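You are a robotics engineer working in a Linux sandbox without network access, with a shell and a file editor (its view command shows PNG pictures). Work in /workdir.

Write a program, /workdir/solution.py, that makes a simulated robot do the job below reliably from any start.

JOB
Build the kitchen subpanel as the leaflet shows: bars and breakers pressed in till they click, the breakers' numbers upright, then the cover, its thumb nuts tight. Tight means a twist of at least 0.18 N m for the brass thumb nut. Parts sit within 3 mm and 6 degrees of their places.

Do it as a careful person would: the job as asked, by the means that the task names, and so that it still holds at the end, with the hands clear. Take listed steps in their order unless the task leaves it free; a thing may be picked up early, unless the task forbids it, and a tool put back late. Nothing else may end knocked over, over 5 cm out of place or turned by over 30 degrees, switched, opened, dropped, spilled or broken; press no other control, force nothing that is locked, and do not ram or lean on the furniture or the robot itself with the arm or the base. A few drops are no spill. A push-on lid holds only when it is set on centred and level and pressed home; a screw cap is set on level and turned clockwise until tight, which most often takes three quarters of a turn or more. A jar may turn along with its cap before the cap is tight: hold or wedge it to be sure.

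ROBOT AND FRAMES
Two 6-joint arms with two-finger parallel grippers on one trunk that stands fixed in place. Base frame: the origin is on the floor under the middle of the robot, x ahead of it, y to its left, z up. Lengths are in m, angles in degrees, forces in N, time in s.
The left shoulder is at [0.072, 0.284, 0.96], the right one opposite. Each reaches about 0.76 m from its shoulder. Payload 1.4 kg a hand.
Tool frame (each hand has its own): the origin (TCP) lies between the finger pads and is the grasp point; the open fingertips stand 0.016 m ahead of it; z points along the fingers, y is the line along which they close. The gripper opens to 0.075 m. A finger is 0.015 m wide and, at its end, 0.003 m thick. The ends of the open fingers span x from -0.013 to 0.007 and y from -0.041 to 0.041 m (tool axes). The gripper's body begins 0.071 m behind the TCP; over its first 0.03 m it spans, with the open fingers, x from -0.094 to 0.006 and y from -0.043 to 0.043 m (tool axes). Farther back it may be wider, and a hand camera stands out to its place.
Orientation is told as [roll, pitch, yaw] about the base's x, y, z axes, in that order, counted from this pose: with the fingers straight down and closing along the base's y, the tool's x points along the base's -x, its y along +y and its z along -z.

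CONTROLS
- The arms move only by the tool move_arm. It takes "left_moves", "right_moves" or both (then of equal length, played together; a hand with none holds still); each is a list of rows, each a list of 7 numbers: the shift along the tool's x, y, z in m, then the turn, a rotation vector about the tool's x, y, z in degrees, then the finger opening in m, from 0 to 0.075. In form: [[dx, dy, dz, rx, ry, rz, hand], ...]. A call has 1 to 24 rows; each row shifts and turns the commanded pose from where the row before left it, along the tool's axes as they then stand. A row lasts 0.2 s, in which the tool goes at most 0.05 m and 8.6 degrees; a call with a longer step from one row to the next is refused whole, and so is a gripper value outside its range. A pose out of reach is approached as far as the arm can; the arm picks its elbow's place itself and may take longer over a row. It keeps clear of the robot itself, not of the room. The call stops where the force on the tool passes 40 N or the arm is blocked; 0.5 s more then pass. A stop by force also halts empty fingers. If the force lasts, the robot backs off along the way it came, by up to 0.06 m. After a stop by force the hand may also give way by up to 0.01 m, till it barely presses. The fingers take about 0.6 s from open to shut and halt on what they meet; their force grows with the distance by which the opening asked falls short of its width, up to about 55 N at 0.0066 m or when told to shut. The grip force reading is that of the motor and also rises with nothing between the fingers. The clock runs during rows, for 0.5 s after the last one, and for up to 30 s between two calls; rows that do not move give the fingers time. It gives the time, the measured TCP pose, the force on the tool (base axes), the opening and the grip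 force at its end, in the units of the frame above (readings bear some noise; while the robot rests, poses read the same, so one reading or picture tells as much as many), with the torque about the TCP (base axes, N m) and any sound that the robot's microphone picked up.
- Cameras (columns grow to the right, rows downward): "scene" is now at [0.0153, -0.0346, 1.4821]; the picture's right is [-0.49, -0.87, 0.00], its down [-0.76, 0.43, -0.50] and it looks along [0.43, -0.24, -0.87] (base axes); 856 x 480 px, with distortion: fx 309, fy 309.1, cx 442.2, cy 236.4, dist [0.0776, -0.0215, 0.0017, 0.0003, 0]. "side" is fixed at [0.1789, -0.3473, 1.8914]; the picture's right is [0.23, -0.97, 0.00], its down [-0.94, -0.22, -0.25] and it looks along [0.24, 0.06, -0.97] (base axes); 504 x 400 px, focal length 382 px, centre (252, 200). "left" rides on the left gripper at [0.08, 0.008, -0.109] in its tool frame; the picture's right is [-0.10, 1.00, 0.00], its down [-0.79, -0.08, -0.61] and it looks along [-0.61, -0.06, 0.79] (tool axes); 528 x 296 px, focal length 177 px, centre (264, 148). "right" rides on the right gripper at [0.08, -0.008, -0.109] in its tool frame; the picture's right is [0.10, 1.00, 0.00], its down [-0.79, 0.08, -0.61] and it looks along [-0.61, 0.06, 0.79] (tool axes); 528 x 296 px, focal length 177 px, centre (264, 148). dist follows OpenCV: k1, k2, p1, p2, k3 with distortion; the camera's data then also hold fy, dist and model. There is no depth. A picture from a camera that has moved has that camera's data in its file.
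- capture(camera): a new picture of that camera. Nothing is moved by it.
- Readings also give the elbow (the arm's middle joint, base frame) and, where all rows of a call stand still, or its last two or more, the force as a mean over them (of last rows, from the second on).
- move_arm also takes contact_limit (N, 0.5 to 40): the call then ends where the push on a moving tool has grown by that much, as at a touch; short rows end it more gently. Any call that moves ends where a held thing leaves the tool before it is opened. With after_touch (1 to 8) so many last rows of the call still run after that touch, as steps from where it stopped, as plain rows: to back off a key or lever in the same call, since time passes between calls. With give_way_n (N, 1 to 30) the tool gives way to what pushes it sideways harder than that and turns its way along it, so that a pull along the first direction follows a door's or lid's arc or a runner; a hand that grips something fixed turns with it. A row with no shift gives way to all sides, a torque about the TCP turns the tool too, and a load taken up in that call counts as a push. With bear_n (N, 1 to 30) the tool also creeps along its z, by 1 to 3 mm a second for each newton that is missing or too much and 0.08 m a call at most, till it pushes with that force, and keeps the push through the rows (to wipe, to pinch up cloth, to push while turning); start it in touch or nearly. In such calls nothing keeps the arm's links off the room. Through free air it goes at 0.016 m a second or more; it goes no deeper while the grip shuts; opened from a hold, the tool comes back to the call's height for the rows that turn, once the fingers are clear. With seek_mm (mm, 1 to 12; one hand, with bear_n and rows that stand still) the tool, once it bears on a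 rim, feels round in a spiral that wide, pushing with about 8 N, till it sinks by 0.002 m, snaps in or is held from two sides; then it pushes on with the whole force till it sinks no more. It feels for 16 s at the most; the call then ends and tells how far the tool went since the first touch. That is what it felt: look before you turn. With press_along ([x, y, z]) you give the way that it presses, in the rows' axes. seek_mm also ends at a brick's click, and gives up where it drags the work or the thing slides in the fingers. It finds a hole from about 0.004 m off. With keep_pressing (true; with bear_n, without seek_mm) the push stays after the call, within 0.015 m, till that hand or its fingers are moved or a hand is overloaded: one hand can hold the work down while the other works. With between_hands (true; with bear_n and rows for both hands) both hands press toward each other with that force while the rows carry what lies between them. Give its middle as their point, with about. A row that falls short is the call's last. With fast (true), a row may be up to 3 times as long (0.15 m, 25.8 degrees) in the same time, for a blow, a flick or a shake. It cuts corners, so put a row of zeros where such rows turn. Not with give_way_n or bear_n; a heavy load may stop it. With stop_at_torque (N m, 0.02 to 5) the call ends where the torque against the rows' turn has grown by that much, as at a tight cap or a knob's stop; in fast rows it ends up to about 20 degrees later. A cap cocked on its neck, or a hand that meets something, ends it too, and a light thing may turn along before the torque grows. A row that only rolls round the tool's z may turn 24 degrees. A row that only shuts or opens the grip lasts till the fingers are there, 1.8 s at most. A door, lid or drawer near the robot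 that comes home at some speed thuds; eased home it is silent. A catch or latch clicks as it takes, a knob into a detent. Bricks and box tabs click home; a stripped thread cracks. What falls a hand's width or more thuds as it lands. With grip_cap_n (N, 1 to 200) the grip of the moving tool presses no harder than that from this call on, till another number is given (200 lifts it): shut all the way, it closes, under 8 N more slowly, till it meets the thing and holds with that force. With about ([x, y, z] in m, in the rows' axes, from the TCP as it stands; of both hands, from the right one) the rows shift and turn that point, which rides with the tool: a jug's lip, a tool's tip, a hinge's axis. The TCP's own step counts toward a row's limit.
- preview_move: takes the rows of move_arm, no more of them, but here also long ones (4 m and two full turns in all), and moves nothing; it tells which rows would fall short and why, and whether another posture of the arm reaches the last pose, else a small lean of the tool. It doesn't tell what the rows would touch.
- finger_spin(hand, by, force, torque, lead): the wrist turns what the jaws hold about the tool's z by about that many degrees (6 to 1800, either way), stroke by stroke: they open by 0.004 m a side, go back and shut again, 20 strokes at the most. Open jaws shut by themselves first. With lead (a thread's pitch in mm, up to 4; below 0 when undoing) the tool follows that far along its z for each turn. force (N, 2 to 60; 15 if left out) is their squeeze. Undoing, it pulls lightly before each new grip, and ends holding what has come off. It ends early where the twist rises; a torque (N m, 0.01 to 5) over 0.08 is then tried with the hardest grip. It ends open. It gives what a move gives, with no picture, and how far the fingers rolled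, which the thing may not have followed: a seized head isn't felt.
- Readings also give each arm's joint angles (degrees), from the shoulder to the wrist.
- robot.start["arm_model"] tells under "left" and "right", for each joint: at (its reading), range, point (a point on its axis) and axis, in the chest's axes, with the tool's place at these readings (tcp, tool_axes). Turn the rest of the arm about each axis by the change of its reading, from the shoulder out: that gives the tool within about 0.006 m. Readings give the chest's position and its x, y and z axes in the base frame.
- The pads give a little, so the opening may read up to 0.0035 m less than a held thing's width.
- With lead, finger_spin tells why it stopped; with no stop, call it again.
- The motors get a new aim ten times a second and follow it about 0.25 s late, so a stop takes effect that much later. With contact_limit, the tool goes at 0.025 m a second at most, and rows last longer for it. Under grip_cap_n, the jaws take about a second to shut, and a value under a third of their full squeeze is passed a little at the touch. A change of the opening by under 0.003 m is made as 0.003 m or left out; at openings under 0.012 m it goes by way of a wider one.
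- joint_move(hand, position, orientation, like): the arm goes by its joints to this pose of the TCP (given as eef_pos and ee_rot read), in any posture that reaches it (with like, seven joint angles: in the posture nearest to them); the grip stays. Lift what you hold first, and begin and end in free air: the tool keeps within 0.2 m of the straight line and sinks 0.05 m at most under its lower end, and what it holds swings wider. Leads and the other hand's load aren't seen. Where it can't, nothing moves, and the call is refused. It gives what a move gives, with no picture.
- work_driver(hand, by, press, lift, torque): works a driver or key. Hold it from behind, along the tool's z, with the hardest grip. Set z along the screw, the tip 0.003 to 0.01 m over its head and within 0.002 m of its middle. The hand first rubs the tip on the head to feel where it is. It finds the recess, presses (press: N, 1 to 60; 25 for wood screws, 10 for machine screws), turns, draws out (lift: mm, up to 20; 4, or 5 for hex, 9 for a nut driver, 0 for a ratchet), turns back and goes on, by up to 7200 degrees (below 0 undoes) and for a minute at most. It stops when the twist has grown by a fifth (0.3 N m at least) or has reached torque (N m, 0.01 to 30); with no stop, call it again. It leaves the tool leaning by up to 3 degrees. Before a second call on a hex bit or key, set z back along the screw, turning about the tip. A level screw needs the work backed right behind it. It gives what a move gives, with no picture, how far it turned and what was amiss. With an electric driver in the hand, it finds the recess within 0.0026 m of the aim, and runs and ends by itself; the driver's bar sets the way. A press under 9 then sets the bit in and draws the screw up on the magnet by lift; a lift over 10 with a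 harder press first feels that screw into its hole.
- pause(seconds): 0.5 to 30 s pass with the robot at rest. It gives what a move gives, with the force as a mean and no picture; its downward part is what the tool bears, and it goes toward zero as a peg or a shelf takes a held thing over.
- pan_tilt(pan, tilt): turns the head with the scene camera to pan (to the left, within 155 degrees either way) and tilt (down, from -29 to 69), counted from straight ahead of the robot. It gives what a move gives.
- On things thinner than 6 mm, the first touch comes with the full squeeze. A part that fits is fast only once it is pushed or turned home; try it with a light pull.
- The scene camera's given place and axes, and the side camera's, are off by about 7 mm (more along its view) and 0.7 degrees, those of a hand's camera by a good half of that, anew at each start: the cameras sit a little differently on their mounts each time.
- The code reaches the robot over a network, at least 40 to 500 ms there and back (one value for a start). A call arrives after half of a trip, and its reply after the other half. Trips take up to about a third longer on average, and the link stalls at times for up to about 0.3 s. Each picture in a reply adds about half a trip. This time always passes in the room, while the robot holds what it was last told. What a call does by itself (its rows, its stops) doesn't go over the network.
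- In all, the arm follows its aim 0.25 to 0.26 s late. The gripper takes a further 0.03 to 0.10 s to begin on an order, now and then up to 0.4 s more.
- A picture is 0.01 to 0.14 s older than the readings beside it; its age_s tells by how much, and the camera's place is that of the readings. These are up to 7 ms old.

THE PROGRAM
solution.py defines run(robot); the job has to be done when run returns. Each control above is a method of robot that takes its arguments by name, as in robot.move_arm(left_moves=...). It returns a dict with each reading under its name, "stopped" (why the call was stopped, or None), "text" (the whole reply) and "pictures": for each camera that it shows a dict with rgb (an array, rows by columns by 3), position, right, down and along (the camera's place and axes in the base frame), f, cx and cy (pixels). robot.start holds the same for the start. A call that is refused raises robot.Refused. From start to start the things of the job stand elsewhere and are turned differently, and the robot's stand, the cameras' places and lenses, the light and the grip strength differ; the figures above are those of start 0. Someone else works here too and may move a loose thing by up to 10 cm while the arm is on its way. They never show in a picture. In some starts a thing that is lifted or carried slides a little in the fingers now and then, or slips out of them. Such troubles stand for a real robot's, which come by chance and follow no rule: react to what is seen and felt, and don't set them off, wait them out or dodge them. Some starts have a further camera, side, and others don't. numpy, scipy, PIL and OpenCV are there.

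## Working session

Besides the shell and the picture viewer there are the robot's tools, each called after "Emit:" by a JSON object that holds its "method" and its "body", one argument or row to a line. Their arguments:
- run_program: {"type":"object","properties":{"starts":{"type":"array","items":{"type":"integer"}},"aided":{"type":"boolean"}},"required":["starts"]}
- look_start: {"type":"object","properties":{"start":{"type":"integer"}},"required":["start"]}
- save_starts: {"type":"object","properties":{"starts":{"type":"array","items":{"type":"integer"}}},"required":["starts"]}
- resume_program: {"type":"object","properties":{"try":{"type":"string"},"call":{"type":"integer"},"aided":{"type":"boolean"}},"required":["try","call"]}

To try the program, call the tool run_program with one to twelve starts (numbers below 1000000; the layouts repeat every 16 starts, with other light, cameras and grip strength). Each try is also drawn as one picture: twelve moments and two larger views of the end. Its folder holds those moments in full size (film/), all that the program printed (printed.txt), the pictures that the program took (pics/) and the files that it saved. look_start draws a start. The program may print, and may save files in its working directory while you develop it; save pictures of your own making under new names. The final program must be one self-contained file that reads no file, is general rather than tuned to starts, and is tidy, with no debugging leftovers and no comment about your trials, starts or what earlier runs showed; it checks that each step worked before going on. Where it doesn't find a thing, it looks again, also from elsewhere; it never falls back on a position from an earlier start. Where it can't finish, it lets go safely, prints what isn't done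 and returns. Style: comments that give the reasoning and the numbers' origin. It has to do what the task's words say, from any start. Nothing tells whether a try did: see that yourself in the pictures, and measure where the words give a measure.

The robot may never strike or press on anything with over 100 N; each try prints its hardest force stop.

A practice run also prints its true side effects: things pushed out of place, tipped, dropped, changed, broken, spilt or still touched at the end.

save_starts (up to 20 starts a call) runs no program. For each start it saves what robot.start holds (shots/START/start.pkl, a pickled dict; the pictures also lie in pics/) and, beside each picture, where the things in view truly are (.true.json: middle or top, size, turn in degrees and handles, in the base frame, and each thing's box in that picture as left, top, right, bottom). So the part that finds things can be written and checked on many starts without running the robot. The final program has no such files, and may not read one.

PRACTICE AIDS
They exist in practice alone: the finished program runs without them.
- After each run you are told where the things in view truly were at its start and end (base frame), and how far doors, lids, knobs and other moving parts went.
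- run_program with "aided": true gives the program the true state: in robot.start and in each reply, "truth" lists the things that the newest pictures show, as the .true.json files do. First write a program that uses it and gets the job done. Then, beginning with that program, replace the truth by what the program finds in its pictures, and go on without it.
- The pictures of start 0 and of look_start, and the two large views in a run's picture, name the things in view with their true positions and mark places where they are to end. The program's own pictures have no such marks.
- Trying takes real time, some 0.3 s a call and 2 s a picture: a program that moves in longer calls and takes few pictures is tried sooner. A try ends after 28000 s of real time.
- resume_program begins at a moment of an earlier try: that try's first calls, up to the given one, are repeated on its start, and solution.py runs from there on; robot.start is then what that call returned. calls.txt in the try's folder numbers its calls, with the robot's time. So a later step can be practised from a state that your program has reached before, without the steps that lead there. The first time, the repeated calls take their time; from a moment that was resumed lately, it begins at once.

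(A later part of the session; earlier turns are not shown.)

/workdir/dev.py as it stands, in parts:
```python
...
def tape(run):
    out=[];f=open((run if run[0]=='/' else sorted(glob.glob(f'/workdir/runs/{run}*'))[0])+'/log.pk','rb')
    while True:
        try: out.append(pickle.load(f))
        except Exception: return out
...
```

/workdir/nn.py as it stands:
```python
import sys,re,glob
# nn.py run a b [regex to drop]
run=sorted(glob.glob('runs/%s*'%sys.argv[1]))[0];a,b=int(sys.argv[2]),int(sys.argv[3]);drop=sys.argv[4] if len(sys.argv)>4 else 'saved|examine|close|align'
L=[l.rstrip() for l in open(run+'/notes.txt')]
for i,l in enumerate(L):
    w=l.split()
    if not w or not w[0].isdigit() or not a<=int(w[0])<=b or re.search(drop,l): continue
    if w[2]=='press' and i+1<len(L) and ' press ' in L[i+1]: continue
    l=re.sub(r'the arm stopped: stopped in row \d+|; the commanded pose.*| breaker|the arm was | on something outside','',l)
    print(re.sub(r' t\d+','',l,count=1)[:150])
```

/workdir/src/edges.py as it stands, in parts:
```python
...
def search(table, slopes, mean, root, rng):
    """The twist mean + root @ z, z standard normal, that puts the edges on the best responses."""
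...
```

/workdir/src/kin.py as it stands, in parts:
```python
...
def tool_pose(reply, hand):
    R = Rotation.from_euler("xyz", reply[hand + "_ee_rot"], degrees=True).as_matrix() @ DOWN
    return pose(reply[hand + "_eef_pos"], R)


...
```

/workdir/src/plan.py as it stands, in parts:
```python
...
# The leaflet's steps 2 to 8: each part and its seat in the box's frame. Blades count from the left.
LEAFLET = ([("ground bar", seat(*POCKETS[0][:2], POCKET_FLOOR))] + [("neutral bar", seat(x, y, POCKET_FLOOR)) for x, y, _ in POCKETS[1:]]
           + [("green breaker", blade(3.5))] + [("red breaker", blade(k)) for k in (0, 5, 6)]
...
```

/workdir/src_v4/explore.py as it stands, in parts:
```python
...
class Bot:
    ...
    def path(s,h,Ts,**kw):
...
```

View /workdir/v/a.png

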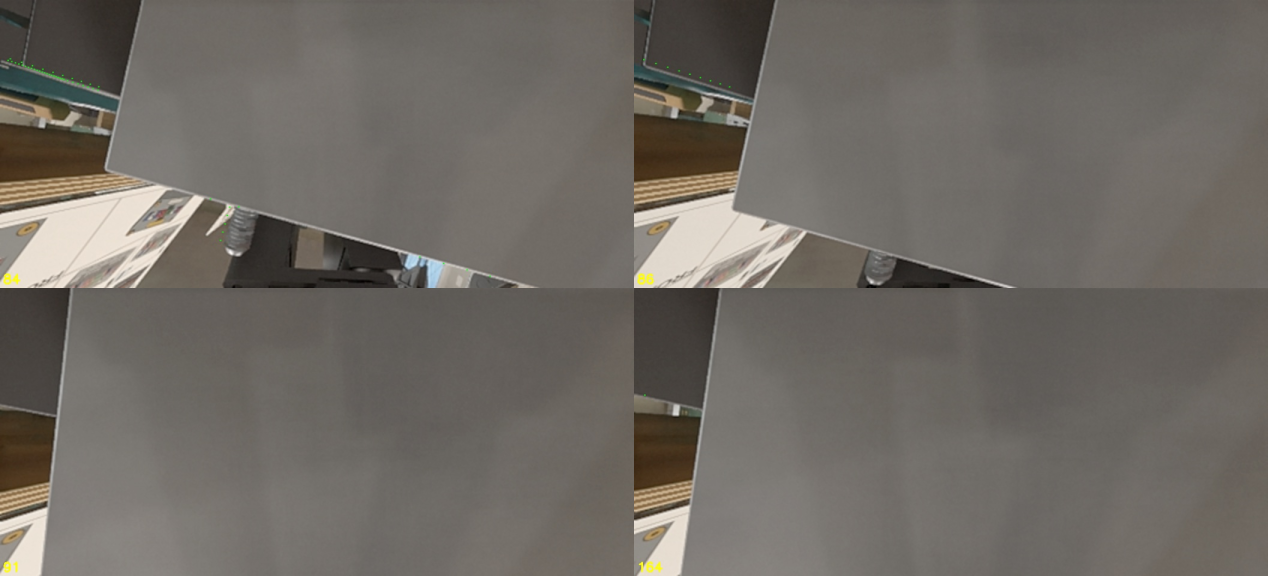

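```bash
cd /workdir; sh(){ python nn.py 038_start$1 $2 $3 'saved|examine|close|next|plan|carry|fingertip' | sed 's/ ground bar//; s/\(watch [^]]*]\) held \([0-9.]*\) [^]]*]/\1 h\2/; s/down [^]]*] [^]]*]/down/' | cut -c1-110; echo; }; sh 19 78 118; sh 20 78 142; sh 22 100 150;  sh 18 48 125
```

```text
78 gripped [0.2 -0.3 -0.3 0.1 -0.1 0.1] w 13.7 of 14.0, open 34 [0 0 40]
81 watch [7.5 6.7 25.2 16.5 -0.5 4.1] h0.90 slid 1506 0.67 T[1.6 5.0 6.4]
87 watch [1.7 0.7 2.1 -1.4 -0.7 -0.3] h0.87  1451 0.58 T[1.7 7.5 6.0]
92 watch [0.0 0.1 2.0 -1.4 -0.2 -1.2] h0.87  1443 0.61 T[1.2 7.1 6.1]
97 down [1.6 5.4 8.4 -0.1 -0.4 -0.7]
98 watch [3.2 2.6 9.0 0.0 -0.2 -1.0] h0.87  1395 0.63 T[1.9 6.6 7.0]
100 watch [-2.3 2.8 -1.8 0.0 0.1 0.4] h0.89  1392 0.61 T[1.5 6.7 6.8]
102 watch [-0.7 1.0 0.9 0.0 -0.4 0.2] h0.88  1424 0.60 T[1.9 7.5 6.2]
106 down [-0.2 2.0 5.4 1.1 -0.5 0.2]
107 watch [0.1 0.6 5.3 1.2 -0.0 0.3] h0.85  1362 0.60 T[2.0 6.9 6.7]
112 seated [-2.3 -0.0 -1.5 -1.5 -2.7 0.6] 0.08 right lean 32 T[-11.5 5.0 -2.0]
112 NOT FAST

81 watch [2.7 -2.2 17.5 0.6 -2.2 0.0] h0.45  1238 0.53 T[2.1 0.8 -4.8]
86 watch [-10.6 -19.3 56.1 8.5 0.5 0.6] h0.95 slid 411 0.71 T[12.0 21.7 -60.4]
90 watch [14.4 1.9 33.0 14.0 0.5 1.5] h0.39 slid 750 0.58 T[6.0 14.4 -47.0]
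94 watch [17.3 5.4 -12.3 -0.5 -4.1 -0.0] h0.53 slid 1525 0.63 T[5.0 5.7 -6.9]
96 down [21.3 6.5 -1.7 -0.1 -5.5 -0.1]
97 watch [22.9 12.2 -9.0 -5.4 -5.4 -1.0] h0.70 slid 1498 0.63 T[3.6 -0.8 1.8]
105 watch [-4.4 1.3 -9.0 -2.6 1.6 -0.0] h0.65  1660 0.64 T[4.7 -1.3 0.6]
108 watch [-4.7 5.0 -7.5 0.9 1.5 0.8] h0.87  1544 0.65 T[4.0 -1.2 0.1]
113 watch [-0.2 -0.4 0.6 -1.0 1.1 0.0] h0.68  1751 0.65 T[4.5 -1.3 1.0]
118 down [1.5 1.3 4.6 -0.7 1.0 0.5]
119 watch [0.3 1.1 5.0 -1.0 1.6 1.0] h0.60  1615 0.64 T[4.8 -0.8 0.6]
124 seated [3.0 -5.4 2.8 -2.3 -2.8 2.2] 0.75 right lean 32 T[1.3 5.5 0.8]
132 press 12.1 [0.04 0.02 -1.00] [-1.3 0.4 -4.3] [-1.6 -0.7 13.7] None [-0.1 5.0 3.7 4.6 0.4 0.0]
133 blocked
134 NOT FAST
142 strayed [-442 3463] [686 2787] ['[46 459 50 64 -77 -77]', '[31 4 19 5 -17 -1]']

102 gripped [-1.0 -0.7 1.4 -0.2 0.1 -0.2] w 13.3 of 14.0, open 34 [0 0 24]
105 watch [-3.8 0.5 13.4 0.6 0.3 0.3] h0.00  20 0.53 T[-2.6 4.6 -2.8]
111 watch [-2.1 -0.4 -2.2 -0.9 0.6 -0.2] h0.00  0 0.00 T[-3.1 4.1 -2.2]
114 watch [-1.4 -0.6 -1.6 -1.4 -0.0 -0.6] h0.00  0 0.00 T[-2.6 5.3 -2.7]
119 watch [2.7 0.8 -1.4 -1.0 -0.2 0.1] h0.00  9 0.53 T[-2.7 4.9 -3.0]
126 down [6.2 -0.5 11.6 -3.6 -0.6 -0.5]
127 watch [6.2 -0.5 11.6 -3.6 -0.6 -0.5] h0.00  9 0.53 T[-2.4 4.8 -1.9]
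131 watch [-0.2 0.6 0.1 -0.6 0.0 -0.1] h0.00  0 0.00 T[-3.8 4.2 -4.4]
136 down [2.8 -5.0 8.5 -2.1 -1.5 -0.4]
137 watch [2.8 -5.0 8.5 -2.1 -1.5 -0.4] h0.00  0 0.00 T[-2.8 5.6 -3.8]
143 watch [-9.6 22.8 56.4 3.9 -0.6 1.1] h0.00 slid 0 0.00 T[6.6 -19.1 -58.7]
147 watch [0.5 24.8 91.7 -7.6 1.3 -2.0] h0.00 slid 347 0.34 T[9.1 -48.4 -95.0]
148 SETBACK stopped in row 5 (left hand): blocked (hand)

49 gripped [0.3 -0.3 0.3 -0.1 -1.1 0.0] w 13.5 of 14.0, open 34 [0 0 20]
52 watch [6.3 1.9 20.7 0.5 -1.8 0.5] h0.83  1831 0.54 T[0.5 -2.7 -0.3]
54 watch [0.5 0.1 0.0 -0.1 0.4 0.2] h0.63  1676 0.54 T[0.4 -2.4 -0.7]
58 down [2.3 4.9 5.4 1.0 0.9 -0.0]
59 watch [3.4 3.2 5.4 0.9 0.9 -0.3] h0.80  1520 0.51 T[0.9 -1.9 -0.1]
62 watch [-2.0 0.1 -1.9 -0.1 0.0 0.6] h0.74  1624 0.52 T[0.9 -2.5 -0.7]
67 watch [-1.7 0.2 0.6 -0.3 0.1 0.0] h0.77  1683 0.53 T[0.6 -2.6 -0.3]
70 watch [-0.8 -0.1 -0.1 -0.6 -0.1 -0.1] h0.72  1665 0.53 T[0.8 -2.4 -0.6]
75 down [-1.6 2.6 4.6 -0.0 0.1 0.2]
76 watch [-1.0 1.6 4.9 0.1 0.3 -0.0] h0.66  1505 0.50 T[0.4 -2.6 -0.6]
81 seated [2.8 0.2 1.5 0.9 -4.8 1.0] 0.78 right lean 38 T[-1.9 0.0 0.0]
89 press 15.3 [0.12 0.07 -1.00] [-0.9 -1.7 -3.9] [-0.9 -0.3 16.0] None [0.0 6.9 3.4 7.0 0.3 -0.2]
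90 blocked
91 NOT FAST
98 strayed [5630 4916] [3395 2843] ['[67 1 27 -1 -1 -2]', '[71 -1 16 -2 0 -180]']
101 seated [2.5 -0.2 1.7 0.8 -4.5 1.0] 0.75 right lean 38 T[-1.6 0.4 -0.2]
111 press 15.9 [0.12 0.07 -1.00] [-3.2 -0.9 -4.3] [-0.1 -0.1 16.7] None [0.0 7.0 3.8 6.7 -0.4 -0.0]
112 blocked
113 NOT FAST
120 strayed [4664 5014] [2687 3252] ['[73 -1 18 -9 6 179]', '[66 -8 35 -1 -4 -1]']
123 NO MOVE 1
```

```bash
cd /workdir; grep -l bear_n *.py src*/*.py runs/*/solution.py 2>/dev/null | head; cat > t1.py <<'E'
import dev,re,glob,numpy as np
from work import *
for run in sorted(glob.glob('runs/038*')):
    L=open(run+'/notes.txt').read().split('\n');out=[];name=''
    for i,l in enumerate(L):
        w=l.split()
        if len(w)>3 and w[2]=='saved': name=w[3][:2]
        if len(w)>3 and w[2]=='press' and ' press ' not in L[i+1]:
            lag=np.array(re.findall(r'\[([^\]]*)\]',l)[-1].split(),float)
            out.append('%s%.0f%s(%.0f %.0f %.0f)'%(name,float(w[3]),'S' if 'snap' in l else 'B' if 'blocked' in L[i+1] else '-',*lag[1:4]))
    print(run[-2:],' '.join(out))
E
python t1.py; sed -n 1,60p sol_press.py | cut -c1-170 | head -40
```

```text
sol_press.py
runs/013_start0/solution.py
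runs/024_start12/solution.py
16 gr23S(10 5 8) gr19S(7 4 3) re22S(8 6 5) re24S(8 5 2) re10S(4 2 1) bl18S(8 4 4) bl20S(7 5 0) bl20S(7 4 1) wh18S(7 4 3) wh20S(8 3 1)
17 gr11B(6 2 6) ne15S(5 4 -0) ne16S(6 3 -0) re18S(7 4 4)
18 gr15B(7 3 7) gr16B(7 4 7) ne21S(7 4 -1) gr17S(7 4 6) re14S(6 3 3) re26S(10 6 9) re18S(7 4 5) bl25S(9 6 5) bl22S(8 6 5) bl23S(9 4 4) wh27B(10 6 7) wh28B(10 6 6)
19 ne24S(9 4 0) gr14S(6 3 4) re19B(8 4 8) re23S(9 5 4) re14S(6 4 2) bl17S(7 4 5) bl19S(7 4 2) bl19S(7 4 2) wh22B(10 5 8) wh21S(9 5 7) wh10S(4 2 0)
20 gr12B(5 4 5) ne15S(5 4 0)
21 gr11S(6 2 6) ne26S(8 4 -0) ne16S(6 3 -0) gr22S(8 5 6) re19S(7 4 2) re17S(7 4 6) bl23S(8 4 4) bl22S(9 5 6) bl14S(6 3 2) wh26B(9 6 5) wh28S(10 5 5)
22 ne16S(6 3 0) ne15S(6 3 0) gr22S(8 6 7) re19S(7 4 3) re17S(7 5 6) re21S(8 6 6) bl28S(10 6 5) bl24B(10 6 7) bl24S(10 5 6) bl22S(9 5 5) wh25B(10 6 6) wh25B(10 5 6) wh25B(9 5 6) wh14S(6 3 4)
23 gr15B(7 4 6) gr22S(8 5 4) re19S(7 4 2) re18S(7 5 4) re22S(8 6 5) bl15S(6 4 2) bl20B(9 4 8)
import sys,os,pickle,traceback
os.environ['OPENBLAS_NUM_THREADS']='1'
sys.path[:0]=['/workdir/src','/workdir']
from work import *
from tap import Tap
MODE='quick'
def postures(arm,point):
    rng=np.random.default_rng(0);n=6000;away=np.arctan2(*(point-BASE[arm.hand])[1::-1])
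    R=rot(2,away+rng.uniform(-.5,.5,n)+np.pi*rng.integers(2,size=n))@rot(1,rng.uniform(-1,1,n))@DOWN
    low=((R@FINGERS[:,:3].T)[:,2]-FINGERS[:,3]).argmin(1)
    tip=FINGERS[low,:3]*(1,0,1)
    tools=pose(point-(R@tip[...,None])[...,0]+FINGERS[low,3:4]*(0,0,1),R)
    q,spare=arm.solve(tools)
    F=chain(arm.hand,q);lev=np.stack([np.cross(F[k][:,:3,a],point-arm.bias[6:]-F[k][:,:3,3])[:,2] for k,a in enumerate((2,1,1,1,0,2))],1)
    ok=np.isfinite(strain(q,spare))&(spare>.014)
    bend=np.degrees(np.abs(lev)/STIFFNESS)*30
    return tools[np.where(ok,(bend[:,3:]**2).sum(1),np.inf).argmin()]
def run(robot):
    cv2.setNumThreads(1)
    D.robot=robot=Tap(robot);C=restore(robot,'023_start12',401)
    arm=C.arms[0];thing=[t for t in C.things if t.name=='green breaker'][0];S=C.box@blade(3.5)
    spot=(0.003,0,.0603)
    T=postures(arm,apply(S,spot));arm.grip(0)
    C.travel(arm,arm.solve(up(T,.03))[0]);cam=arm.picture();C.locate(arm,cam);thing.T=S
    fit=C.refit(arm,cam,thing,.002,2,3);note('seated',fmt(six(inv(S)@thing.T)),'%.2f'%fit.share.max(),'lean %.0f'%np.degrees(np.arccos(-T[2,2])),loud=True)
    tip=apply(inv(T),apply(S,spot));T=pose(apply(thing.T,spot)-apply(S,spot))@T
    arm.line(up(T,.008),speed=.05);arm.settle(up(T,.008),.0012,tip,.25,.01);arm.line(T,speed=.02,touch=True)
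    joints=arm.solve(T)[0]-arm.bias[:6]
    def say(tag): note(tag,fmt((apply(arm.tool(),tip)-apply(T,tip))*1e3),fmt(arm.force),arm.reply.get('heard'),fmt(np.degrees(arm.aim-arm.read)),arm.reply['stopped'],loud
    def aim(force):
        near=arm.place(arm.joints()+1e-5*np.eye(6))
        bend=(apply(near,[tip])[:,0]-apply(arm.tool(),tip))/1e-5@np.array([0,0,-force])/STIFFNESS
        return joints+bend+np.clip(bend,-friction(joints),friction(joints))
    try:
        for f in (4,10,16,20):
            arm.push(np.array([0,0,-f]),tip,joints);say(f)
        if MODE=='quick':
          for f,hold in ((26,1),(30,0),(30,1),(34,0),(34,1),(38,0),(38,1),(42,0),(42,1)):
            a=arm.aim;t0=robot.last['t']
            try: arm.command([a]+[aim(f)]*(1+hold)+[a])
```

```bash
cd /workdir; sed -n 40,70p sol_press.py | cut -c1-200; for r in 013 024 025; do echo $r; cut -c1-210 runs/$r*/printed.txt | tail -9; done; python - <<'E'
import dev,numpy as np
from work import *
for run,n in (('038_start20',133),('038_start18',90),('038_start18',112)):
    T=dev.tape(run)
    for e in T:
        if n-2<=e['n']<=n and e['call']=='move_arm':
            r=e['r'];m=np.array(e['kw']['right_moves']);print(e['n'],len(m),fmt(m[:,:6].sum(0)*[1e3,1e3,1e3,1,1,1]),r['right_ft_force'],r['right_joint angles'],r['right_eef_pos'],r['stopped'])
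E
```

```text
            try: arm.command([a]+[aim(f)]*(1+hold)+[a])
            except Setback as s:
                say('stop');arm.push(np.array([0,0,-20]),tip,joints)
            say('q%d/%d %.1fs'%(f,hold,robot.last['t']-t0))
            if arm.clicks>C.__dict__.setdefault('c0',arm.clicks-('snap' in str(arm.reply.get('heard')))): break
        if MODE=='bear':
          for k in range(4):
            d=(arm.tool()[:3,:3].T@[0,0,-1]).tolist()
            r=robot.move_arm(left_moves=[[0]*7]*12,bear_n=30,press_along=d,keep_pressing=True);arm.take(r);print(r['text'][:300]);say('bear')
    except Setback as s: say('SET')
    arm.relax();arm.line(up(arm.tool(),.03));cam=arm.picture();C.locate(arm,cam);C.refit(arm,cam,thing,.002,2,3);show(C,cam,[thing.T],thing)
013
15 t66 [2.2 -0.3 0.3 0.2 -0.7 -0.1] F [1.8 0.5 11.8] w 23.8 g 55 
30 t68 [1.9 -0.5 -1.7 0.2 -1.2 -0.1] F [-2.9 -0.1 21.1] w 23.8 g 55 ['heard: snap']
seen t68 [1.9 -0.5 -1.7 0.2 -1.2 -0.1] F [-2.9 -0.1 21.1] w 23.8 g 55 ['heard: snap']
[ 1.2775 -0.2885 -1.7821  0.3261 -0.6962 -0.0798]
pull t70 [2.0 -0.5 -1.6 0.2 -1.2 -0.2] F [-7.1 -0.2 22.0] w 23.8 g 55 
pull t71 [2.0 -0.4 -1.4 0.2 -1.2 -0.1] F [-7.2 -0.1 20.5] w 23.8 g 55 
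pull t72 [2.1 -0.6 -1.3 0.2 -1.2 -0.1] F [-8.3 -0.1 17.8] w 23.8 g 55 
pull t74 [2.2 -0.6 -1.2 0.2 -1.2 -0.1] F [-11.2 -0.5 16.2] w 23.8 g 55 
pull t75 [2.3 -1.0 -0.8 0.1 -1.2 -0.1] F [-6.7 -0.2 14.8] w 23.8 g 55 
024
422 t571 q34/1 4.5s [-2.0 -0.1 -7.1] [-4.2 2.5 23.6] None [0.2 7.2 6.0 2.1 -0.9 0.3] None
423 t572 stop [-0.1 -0.2 -2.2] [-9.9 6.3 4.6] None [0.0 0.0 0.0 0.0 0.0 0.0] stopped in row 3 (left hand): the arm was blocked (hand on something outside); the commanded pose is now the measured one
424 t576 q38/0 4.6s [-2.3 0.2 -7.9] [-2.0 0.8 24.0] None [0.0 7.8 4.6 3.1 -0.9 0.4] None
425 t577 stop [2.7 -2.7 -0.7] [-7.7 5.5 0.6] None [0.0 0.0 0.0 0.0 0.0 0.0] stopped in row 3 (left hand): the arm was blocked (hand on something outside); the commanded pose is now the measured one
426 t580 q38/1 4.7s [-2.4 -0.4 -8.2] [-2.9 1.9 22.9] None [-0.0 8.0 4.2 3.8 -0.6 0.3] None
427 t582 stop [5.2 -4.0 -1.5] [-8.0 3.9 2.2] None [0.0 0.0 0.0 0.0 0.0 0.0] stopped in row 3 (left hand): the arm was blocked (hand on something outside); the commanded pose is now the measured one
428 t585 q42/0 4.8s [-1.7 -0.7 -8.4] [-0.5 0.1 23.4] None [0.1 8.8 2.7 5.4 -0.7 0.3] None
429 t586 stop [4.6 -3.8 -0.0] [-10.8 6.6 0.4] None [0.0 0.0 0.0 0.0 0.0 0.0] stopped in row 4 (left hand): the arm was blocked (hand on something outside); the commanded pose is now the measured one
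430 t590 q42/1 4.8s [0.1 -1.9 -8.6] [-2.4 1.6 23.1] None [0.0 8.4 3.4 5.5 -0.6 0.4] None
025
96 t178 0 ground bar FAILED
131 6 [33.2 -0.9 14.1 0.2 5.2 -0.2] [1.2, 0.0, 11.4] [25.4, 63.4, 0.0, 53.0, 26.7, 92.5, 3.3] [0.6144, -0.0426, 0.8044] None
132 14 [23.7 -0.8 10.4 0.1 3.8 -0.1] [-0.7, -1.1, 14.5] [25.4, 63.6, 0.0, 53.0, 26.8, 92.8, 3.3] [0.6138, -0.0425, 0.8025] None
133 15 [23.4 -0.6 10.4 0.1 3.8 -0.1] [-2.0, -0.9, 0.2] [25.3, 65.0, 0.0, 54.9, 24.5, 93.5, 3.1] [0.6114, -0.0484, 0.7816] stopped in row 15 (right hand): the force on the tool passed its limit at 40 N (the readings are from after the stop); the commanded pose is now the measured one
88 14 [25.0 1.0 9.6 -0.2 3.8 -0.1] [-5.6, -3.2, 12.2] [29.2, 65.4, 0.0, 52.2, 21.5, 91.4, -1.7] [0.6118, 0.0023, 0.7991] None
89 15 [24.5 0.9 9.6 -0.2 3.8 -0.0] [-1.8, -0.5, 16.9] [29.2, 65.6, 0.0, 52.1, 21.6, 91.4, -1.7] [0.6115, 0.0019, 0.7977] None
90 17 [23.8 0.9 9.8 -0.2 3.7 -0.0] [-1.7, -1.0, 0.7] [29.2, 65.1, 0.0, 52.2, 20.4, 91.6, -1.8] [0.6163, 0.0038, 0.8049] stopped in row 17 (right hand): the arm was blocked (hand on something outside); the commanded pose is now the measured one
110 14 [25.4 0.9 10.1 -0.2 3.9 0.0] [-4.5, -3.3, 12.5] [28.7, 66.0, 0.0, 50.4, 23.7, 90.0, -2.1] [0.611, 0.0004, 0.7989] None
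111 15 [24.7 0.8 10.1 -0.1 3.8 -0.0] [0.0, 0.3, 16.0] [28.7, 66.0, 0.0, 50.8, 23.3, 89.8, -2.2] [0.6106, -0.0, 0.7976] None
112 17 [24.5 0.6 10.1 -0.1 3.9 -0.0] [-3.4, -1.8, 1.9] [28.7, 65.6, 0.0, 50.7, 22.8, 89.8, -2.2] [0.6139, 0.0017, 0.8039] stopped in row 17 (right hand): the arm was blocked (hand on something outside); the commanded pose is now the measured one
```

```bash
cd /workdir; python nn.py 038_start18 81 90 xx | cut -c1-120 | head -3; grep -n " press " runs/038_start18/notes.txt | head -7 | cut -c1-110; cat > sol_t.py <<'E'
import sys,os
sys.path[:0]=['/workdir/src','/workdir']
from work import *
def run(robot):
    r=robot.start
    for k in range(5):
        T=tool_pose(r,'right');d=(T[:3,:3].T@[0.1,0.05,-1]).tolist()
        try: r=robot.move_arm(right_moves=[[0]*7]*12,bear_n=(15,22,30,30,30)[k],press_along=d,keep_pressing=True)
        except robot.Refused as e: print(e);break
        print(r['t'],r['right_eef_pos'],r['right_ft_force'],r['right_joint angles'],r['stopped'],r.get('heard'),r['text'].split('\n')[0][:160])
        if r['stopped'] or r.get('heard'): break
E
cp sol_t.py solution.py
```

```text
81 seated [2.8 0.2 1.5 0.9 -4.8 1.0] 0.78 right lean 38 T[-1.9 0.0 0.0]
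89 press 15.3 [0.12 0.07 -1.00] [-0.9 -1.7 -3.9] [-0.9 -0.3 16.0] None [0.0 6.9 3.4 7.0 0.3 -0.2]
90 blocked
21:86 t172 press 3.5 [0.12 0.07 -1.00] [0.7 -0.8 1.0] [3.0 1.2 6.1] None [0.0 2.4 1.0 1.7 0.0 -0.1]
22:87 t174 press 8.2 [0.12 0.07 -1.00] [0.1 -1.1 -1.0] [-2.3 -1.3 10.4] None [0.0 4.2 2.0 3.8 0.1 -0.2]
23:88 t178 press 11.8 [0.12 0.07 -1.00] [-0.5 -1.3 -2.5] [-5.0 -2.4 12.1] None [0.0 5.7 2.5 5.6 0.2 -0.1]
24:89 t181 press 15.3 [0.12 0.07 -1.00] [-0.9 -1.7 -3.9] [-0.9 -0.3 16.0] None [0.0 6.9 3.4 7.0 0.3 -0.2]
31:108 t216 press 3.7 [0.12 0.07 -1.00] [-1.2 -1.3 0.6] [0.9 0.9 5.6] None [-0.0 2.2 1.5 1.2 0.0 -0.0]
32:109 t218 press 8.6 [0.12 0.07 -1.00] [-1.7 -1.2 -1.6] [2.0 1.2 11.2] None [-0.1 4.0 2.6 3.4 -0.1 -0.0]
33:110 t221 press 12.3 [0.12 0.07 -1.00] [-2.4 -1.2 -3.0] [-5.2 -3.1 13.2] None [-0.0 5.4 3.4 4.9 -0.1 0.1]
```

Emit:
{"method": "resume_program", "body": {
  "try": "038_start18",
  "call": 87
}}

```text
start 18: the program ran to its end; ended at 183 s after 3 calls; force stops 0; side effects: ground bar is still touched; picture: runs/039_start18/film.png
truly, at the start (base frame, m): grey subpanel cover middle [0.529, 0.315, 0.74], turned 11.0 degrees; red breaker middle [0.688, -0.309, 0.742], turned 147.0 degrees; blue breaker middle [0.639, -0.459, 0.742], turned -14.0 degrees; white breaker middle [0.475, -0.263, 0.742], turned -18.0 degrees; wide green breaker middle [0.509, -0.374, 0.755], turned -156.0 degrees; red breaker middle [0.403, -0.205, 0.742], turned -18.0 degrees; red breaker middle [0.664, -0.192, 0.742], turned 117.0 degrees; blue breaker middle [0.574, -0.239, 0.742], turned -176.0 degrees; white breaker middle [0.347, -0.299, 0.742], turned -69.0 degrees; blue breaker middle [0.394, -0.469, 0.742], turned 84.0 degrees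; short neutral bar middle [0.423, 0.13, 0.742], turned -95.0 degrees; short neutral bar middle [0.4, 0.034, 0.742], turned -55.0 degrees; long brass ground bar middle [0.403, -0.091, 0.742], turned -93.0 degrees; brass thumb nut middle [0.36, 0.139, 0.738], turned 156.0 degrees; brass thumb nut middle [0.351, -0.052, 0.738], turned -157.0 degrees; brass thumb nut middle [0.331, 0.082, 0.738], turned 110.0 degrees
truly, at the end (base frame, m): grey subpanel cover middle [0.529, 0.315, 0.74], turned 11.0 degrees; red breaker middle [0.688, -0.309, 0.742], turned 147.0 degrees; blue breaker middle [0.639, -0.459, 0.742], turned -14.0 degrees; white breaker middle [0.475, -0.263, 0.742], turned -18.0 degrees; wide green breaker middle [0.509, -0.374, 0.755], turned -156.0 degrees; red breaker middle [0.403, -0.205, 0.742], turned -18.0 degrees; red breaker middle [0.664, -0.192, 0.742], turned 117.0 degrees; blue breaker middle [0.574, -0.239, 0.742], turned -176.0 degrees; white breaker middle [0.347, -0.299, 0.742], turned -69.0 degrees; blue breaker middle [0.394, -0.469, 0.742], turned 84.0 degrees; short neutral bar middle [0.423, 0.13, 0.742], turned -95.0 degrees; short neutral bar middle [0.4, 0.034, 0.742], turned -55.0 degrees; long brass ground bar middle [0.618, 0.0, 0.766], turned -90.0 degrees; brass thumb nut middle [0.36, 0.139, 0.738], turned 156.0 degrees; brass thumb nut middle [0.351, -0.052, 0.738], turned -157.0 degrees; brass thumb nut middle [0.331, 0.082, 0.738], turned 110.0 degrees
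177.1 [0.6125, 0.0027, 0.7987] [-5.1, -1.5, 15.1] [29.2, 65.6, 0.0, 51.9, 21.5, 91.5, -1.7] None None t: 177.1
180.2 [0.617, 0.0041, 0.7974] [-6.1, -3.8, 21.1] [29.1, 66.2, 0.0, 51.5, 20.2, 91.5, -1.7] None None t: 180.2
183.4 [0.6311, 0.0096, 0.7902] [-2.8, -1.2, 1.5] [29.0, 68.7, 0.0, 50.2, 15.7, 91.9, -1.8] stopped in row 12 (right hand): the arm was blocked (hand on something outside); the commanded pose is now the measured one snap t: 183.4
```

```bash
cd /workdir; cut -c1-100 runs/024*/printed.txt | head -12; python - <<'E'
import dev,numpy as np,re,glob
from work import *
for run in ['024']+['038_start%d'%k for k in (18,19,21,22,23)]:
    out=[]
    for e in dev.tape(run):
        if e['call']=='move_arm' and 'blocked' in str(e['r']['stopped']):
            m=[v for k,v in e['kw'].items() if 'moves' in k][0];out.append('%d:%s/%d'%(e['n'],re.search(r'row (\d+)',e['r']['stopped'])[1],len(m)))
    print(run,*out)
E
```

```text
404 t541 seated [0.9 0.5 1.4 0.4 -0.8 -0.2] 0.58 lean 22
411 t549 4 [-1.8 1.0 0.5] [4.6 -2.5 6.7] None [0.1 2.2 2.0 -0.2 -0.5 -0.3] None
412 t551 10 [-2.2 1.3 -1.3] [-3.3 1.7 10.9] None [0.1 4.2 3.3 0.5 -0.8 -0.0] None
413 t553 16 [-3.4 1.6 -3.8] [2.4 -1.3 16.9] snap [0.0 7.1 2.9 2.3 -0.9 -0.0] None
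414 t554 20 [-3.7 1.7 -5.1] [-4.8 3.0 18.9] None [0.1 8.5 3.7 2.9 -1.0 -0.0] None
415 t556 q26/1 1.2s [-3.4 1.7 -5.1] [1.0 0.6 20.7] None [0.1 8.0 4.8 2.1 -1.0 -0.1] None
416 t557 q30/0 1.4s [-3.9 1.2 -5.3] [-4.3 3.8 20.2] None [0.3 8.3 4.2 2.6 -1.0 -0.1] None
417 t558 stop [-0.4 0.0 -0.0] [3.3 -2.6 5.6] None [0.0 0.0 0.0 0.0 0.0 0.0] stopped in row 5 (left h
418 t562 q30/1 4.8s [-3.4 0.7 -7.5] [-2.9 1.6 23.5] None [0.1 8.7 3.0 4.0 -0.9 0.1] None
419 t563 stop [-1.0 0.3 -0.8] [-11.2 6.1 2.0] None [0.0 0.0 0.0 0.0 0.0 0.0] stopped in row 3 (left 
420 t566 q34/0 4.6s [-3.3 0.9 -8.1] [-0.3 0.3 24.6] None [0.1 7.5 5.3 2.5 -1.0 0.2] None
421 t568 stop [-0.6 0.1 -1.1] [-10.6 6.8 5.3] None [0.0 0.0 0.0 0.0 0.0 0.0] stopped in row 4 (left 
024 417:5/5 419:3/4 421:4/5 423:3/4 425:3/5 427:3/6 429:4/7
038_start18 90:17/17 112:17/17 1269:3/18 1556:3/18
038_start19 655:13/13 1376:11/14
038_start21 1164:6/15
038_start22 148:5/5 967:4/12 1468:13/14 1578:5/14 1686:5/15
038_start23 127:17/17 1135:12/12 1239:1/1 1280:2/2 1306:3/3 1335:2/2 1373:5/5 1405:2/2
```

```bash
cd /workdir; cat > st.py <<'E'
import re,glob,sys,numpy as np,collections
# held-pose errors by kind: st.py RUNPREFIX
R=collections.defaultdict(list);bad=[]
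for run in sorted(glob.glob('runs/%s*'%sys.argv[1])):
    name='';first=True
    for l in open(run+'/notes.txt'):
        w=l.split()
        if len(w)>3 and w[2]=='plan': name=w[3];g=re.findall(r'-([lr][xyz]\d+/\d+)',l)[0];seen=False
        if len(w)>3 and w[2]=='watch' and ' T[' in l:
            v=[np.array(x.split(),float) for x in re.findall(r'\[([^\]]*)\]',l)];e=np.linalg.norm(v[-1]);R[name].append((e,'slid' in l))
            if e>6 and not seen and float(w[w.index('held')+1])>0: seen=True;bad.append('%s:%s %s %s h%s%s %.0f'%(run[-2:],w[0],name[:3],g,w[w.index('held')+1][1:],'s'*('slid' in l),e))
for k,v in R.items():
    v=np.array(v);print(k,len(v),'slid',int(v[:,1].sum()),'err pct50/90/97',np.percentile(v[:,0],[50,90,97]).round(1))
print(len(bad),'; '.join(bad[:int(sys.argv[2])]))
E
python st.py 038 60; cat mkheld.py theld.py | cut -c1-220
```

```text
ground 100 slid 10 err pct50/90/97 [ 5.1 14.3 62.2]
neutral 98 slid 17 err pct50/90/97 [ 5.1 30.9 63.3]
green 157 slid 0 err pct50/90/97 [4.1 5.7 8.5]
red 354 slid 16 err pct50/90/97 [2.3 5.6 8.3]
blue 139 slid 8 err pct50/90/97 [3.  8.6 9.4]
white 497 slid 16 err pct50/90/97 [ 2.2  7.9 10.5]
69 16:90 gro rx60/34 h.66s 6; 16:152 neu ry40/40 h.93s 50; 16:1001 whi ry30/30 h.46s 7; 17:308 gro lx60/36 h.98s 10; 17:341 gro lx60/36 h.68 6; 17:597 neu lx50/40 h.55s 38; 17:765 gre rz50/50 h.40 6; 17:1071 gre ly30/30 h.55 24; 17:1480 red ry60/60 h.48s 15; 17:1571 red ry60/60 h.61 6; 17:1640 red ly30/60 h.64s 6; 17:1836 red ry30/30 h.66 6; 18:189 neu lx20/20 h.57s 33; 18:368 neu lx30/30 h.99 9; 18:763 red ly50/40 h.69 9; 18:1115 blu ry30/30 h.65s 7; 18:1463 whi lx44/60 h.20 11; 18:1508 whi ly30/30 h.65 204; 19:63 gro rz20/70 h.88 8; 19:81 gro rx60/34 h.90s 8; 19:275 neu lz30/60 h.66 9; 19:294 neu lx40/50 h.63s 23; 19:317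 neu lx40/50 h.61s 35; 19:341 neu rx10/11 h.61 8; 19:524 gre rz50/50 h.53 9; 19:545 gre rx50/40 h.65 9; 19:563 gre ry30/30 h.47 8; 19:596 red ry50/50 h.53 7; 19:705 red rx10/10 h.56 8; 19:728 red rx50/40 h.82 9; 19:745 red ry30/30 h.50 8; 19:808 red rx50/40 h.84 8; 19:825 red ry30/30 h.43 8; 19:947 blu rz10/10 h.81 7; 19:969 blu rx50/40 h.74 12; 19:986 blu ry40/40 h.36 8; 19:1035 blu rx20/20 h.56 9; 19:1053 blu rx40/50 h.64 9; 19:1087 blu ry60/60 h.56 10; 19:1133 blu rz10/10 h.75 12; 19:1168 blu ry20/20 h.52 8; 19:1226 blu ry0/0 h.58s 8; 19:1249 blu ry20/20 h.51 8; 19:1292 whi rx50/40 h.85 7; 19:1310 whi ry40/40 h.35 8; 19:1397 whi rx30/60 h.76 8; 19:1415 whi ry40/40 h.36 8; 19:1469 whi ry40/40 h.36 8; 19:1534 whi ry30/30 h.47 9; 19:1605 whi rx31/30 h.65 8; 19:1622 whi ry40/40 h.25 8; 19:1704 whi ry30/30 h.54 8; 20:63 gro rz30/60 h.90 7; 20:86 gro rx40/50 h.95s 65; 20:253 neu rx20/20 h.88s 30; 20:360 neu rz50/40 h.61s 20; 20:443 gre rz50/40 h.60 9; 20:614 gre ly60/60 h.72 6; 20:752 gre ly60/60 h.59 7; 21:82 neu lx10/10 h.66 10
import sys,os,re,pickle,glob
os.environ['OPENBLAS_NUM_THREADS']='1'
sys.path[:0]=['/workdir/src_v1']
from work import *
def tape(run):
    out=[];f=open(run+'/log.pk','rb')
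    while True:
        try: out.append(pickle.load(f))
        except Exception: return out
out=[]
for run in sorted(glob.glob('runs/023_*')):
    T={e['n']:e for e in tape(run) if e['call']=='capture'};L=[l.split() for l in open(run+'/notes.txt') if l[0].isdigit()]
    cnt=0
    for i,w in enumerate(L):
        if w[2]!='plan': continue
        n=int(w[0]);name=' '.join(w[3:5]);pics=[]
        for v in L[i+1:]:
            if v[2]=='plan': break
            if v[2]=='align': pics.append(int(v[0]))
        if not pics: continue
        cnt+=1
        if cnt>28: break
        C=pickle.load(open(f'{run}/c/{n}.cell','rb'))
        k=sum(t.home for t in C.things)
        best=None
        for nm,S in LEAFLET:
            if nm!=name: continue
            goals,fees=goals_for(name,C.box@S)
            if any(t.home and np.linalg.norm((t.T-C.box@S)[:3,3])<.005 for t in C.things): continue
            for t in C.things:
                if t.name==name and not t.home and t.T is not None and fmt(t.middle[:2]*1e3,0) in ' '.join(w):
                    cost,steps=plan(C,t,goals,fees)
                    if steps and desc(t,steps) in ' '.join(w): best=(C.things.index(t),steps)
            if best: break
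        if not best: continue
        j,steps=best
        out.append(dict(run=run,n=n,j=j,G=C.things[j].kind.tools[steps[0][1]],pics=[T[p] for p in pics[:2]]))
    print(run,len(out),flush=True);del T
pickle.dump(out,open('data/held.pk','wb'))
import sys,os,pickle,time
os.environ['OPENBLAS_NUM_THREADS']='1'
sys.path[:0]=['/workdir/src','/workdir']
from work import *
import dev
from mont import mont
ims=[];t0=time.time()
for d in pickle.load(open('data/held.pk','rb')):
    C=pickle.load(open(f"{d['run']}/c/{d['n']}.cell",'rb'));e=d['pics'][0];arm=C.arms[e['cam']=='right']
    arm.robot=dev.Replay(e);arm.take(e['last']);arm.fix=np.eye(4);cam=arm.picture();C.held=t=C.things[d['j']];C.anchor=C.grasp=d['G']
    refit_held(C,arm,cam);m,sh,P,b=C.last_held
    k=1+m[1:].argmax()
    def mv(P): return np.r_[apply(P@d['G'],PAD)*1e3-PAD*1e3,np.degrees(logm((P@d['G'])[:3,:3]))][[0,2,4]]
    if m[k]>m[0]-.06: print(d['run'][14:],e['n'],t.name[:5],fmt(m[[0,k]],2),fmt(sh[[0,k]],2),fmt(mv(P[0])),fmt(mv(P[k])),'SLID'*bool(b))
    if b:
        C.scene(cam,arm);E=Edges(cam,[(t.shape,t.T)],[0],BENCH);ims.append(dev.draw(cam,E,1,(130,0,400,230),label=str(e['n'])))
print(time.time()-t0)
if ims: cv2.imwrite('v/a.png',mont(ims,6))
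```

```bash
cd /workdir; ls; wc -l src/*.py; cat cfg.json; cat sol_main.py
```

```text
__pycache__
ba0.py
boxfits.pkl
boxfits2.pkl
boxfits3.pkl
brkviews.pkl
cfg.json
data
dev.py
fingers.pkl
fitbox.py
fitbrk.py
h1.npy
h2.npy
mkdata.py
mkheld.py
mm.py
mont.py
mounts.pkl
nn.py
o1
o2
pics
pl.py
runs
shots
sol_drag.py
sol_main.py
sol_nut.py
sol_nut2.py
sol_press.py
sol_t.py
solution.py
src
src_v1
src_v2
src_v3
src_v4
st.py
start0
t1.py
t2.py
t3.py
t_kin.py
tdet.py
theld.py
top.py
tplan.py
tpress.py
tr.py
tri.pkl
up.py
v
vdet.py
zoom.py
   229 src/arm.py
    45 src/cam.py
   150 src/cell.py
   154 src/colours.py
    50 src/devlog.py
   151 src/edges.py
    69 src/explore.py
    83 src/grips.py
    58 src/hand.py
   116 src/kin.py
    64 src/lab.py
    48 src/parts.py
   229 src/plan.py
   124 src/room.py
   238 src/search.py
   126 src/shapes.py
    19 src/tap.py
   566 src/work.py
  2519 total
{"seats":[0,1,2,3,4,5,6,7,8,9,10,11,12,13,14,15,16],"stop":3}
import sys,os,pickle,traceback
os.environ['OPENBLAS_NUM_THREADS']='1'
sys.path[:0]=['/workdir/src','/workdir']
from work import *
from tap import Tap
import json
def run(robot):
    cv2.setNumThreads(1)
    cfg=json.load(open('/workdir/cfg.json'))
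    D.robot=robot=Tap(robot)
    try:
        if robot.start['t']>0: C=restore(robot,*cfg['resume'])
        else:
            C=Cell(robot);begin(C)
            note('missing',[t.name for t in C.things if t.T is None])
        bad=0
        for k in cfg['seats']:
            name,S=LEAFLET[k]
            if any(t.home and np.linalg.norm((t.T-C.box@S)[:3,3])<.005 for t in C.things): continue
            if k==12 and bad: break
            if not install(C,name,C.box@S):
                note(k,name,'FAILED',loud=True);bad+=1
                if C.held: stand_down(C)
                if bad>=cfg.get('stop',1) or k==12: break
        stand_down(C);note('end',bad,loud=True)
    except Exception: note(traceback.format_exc()[-600:],loud=True)
    save(C,'end')
```

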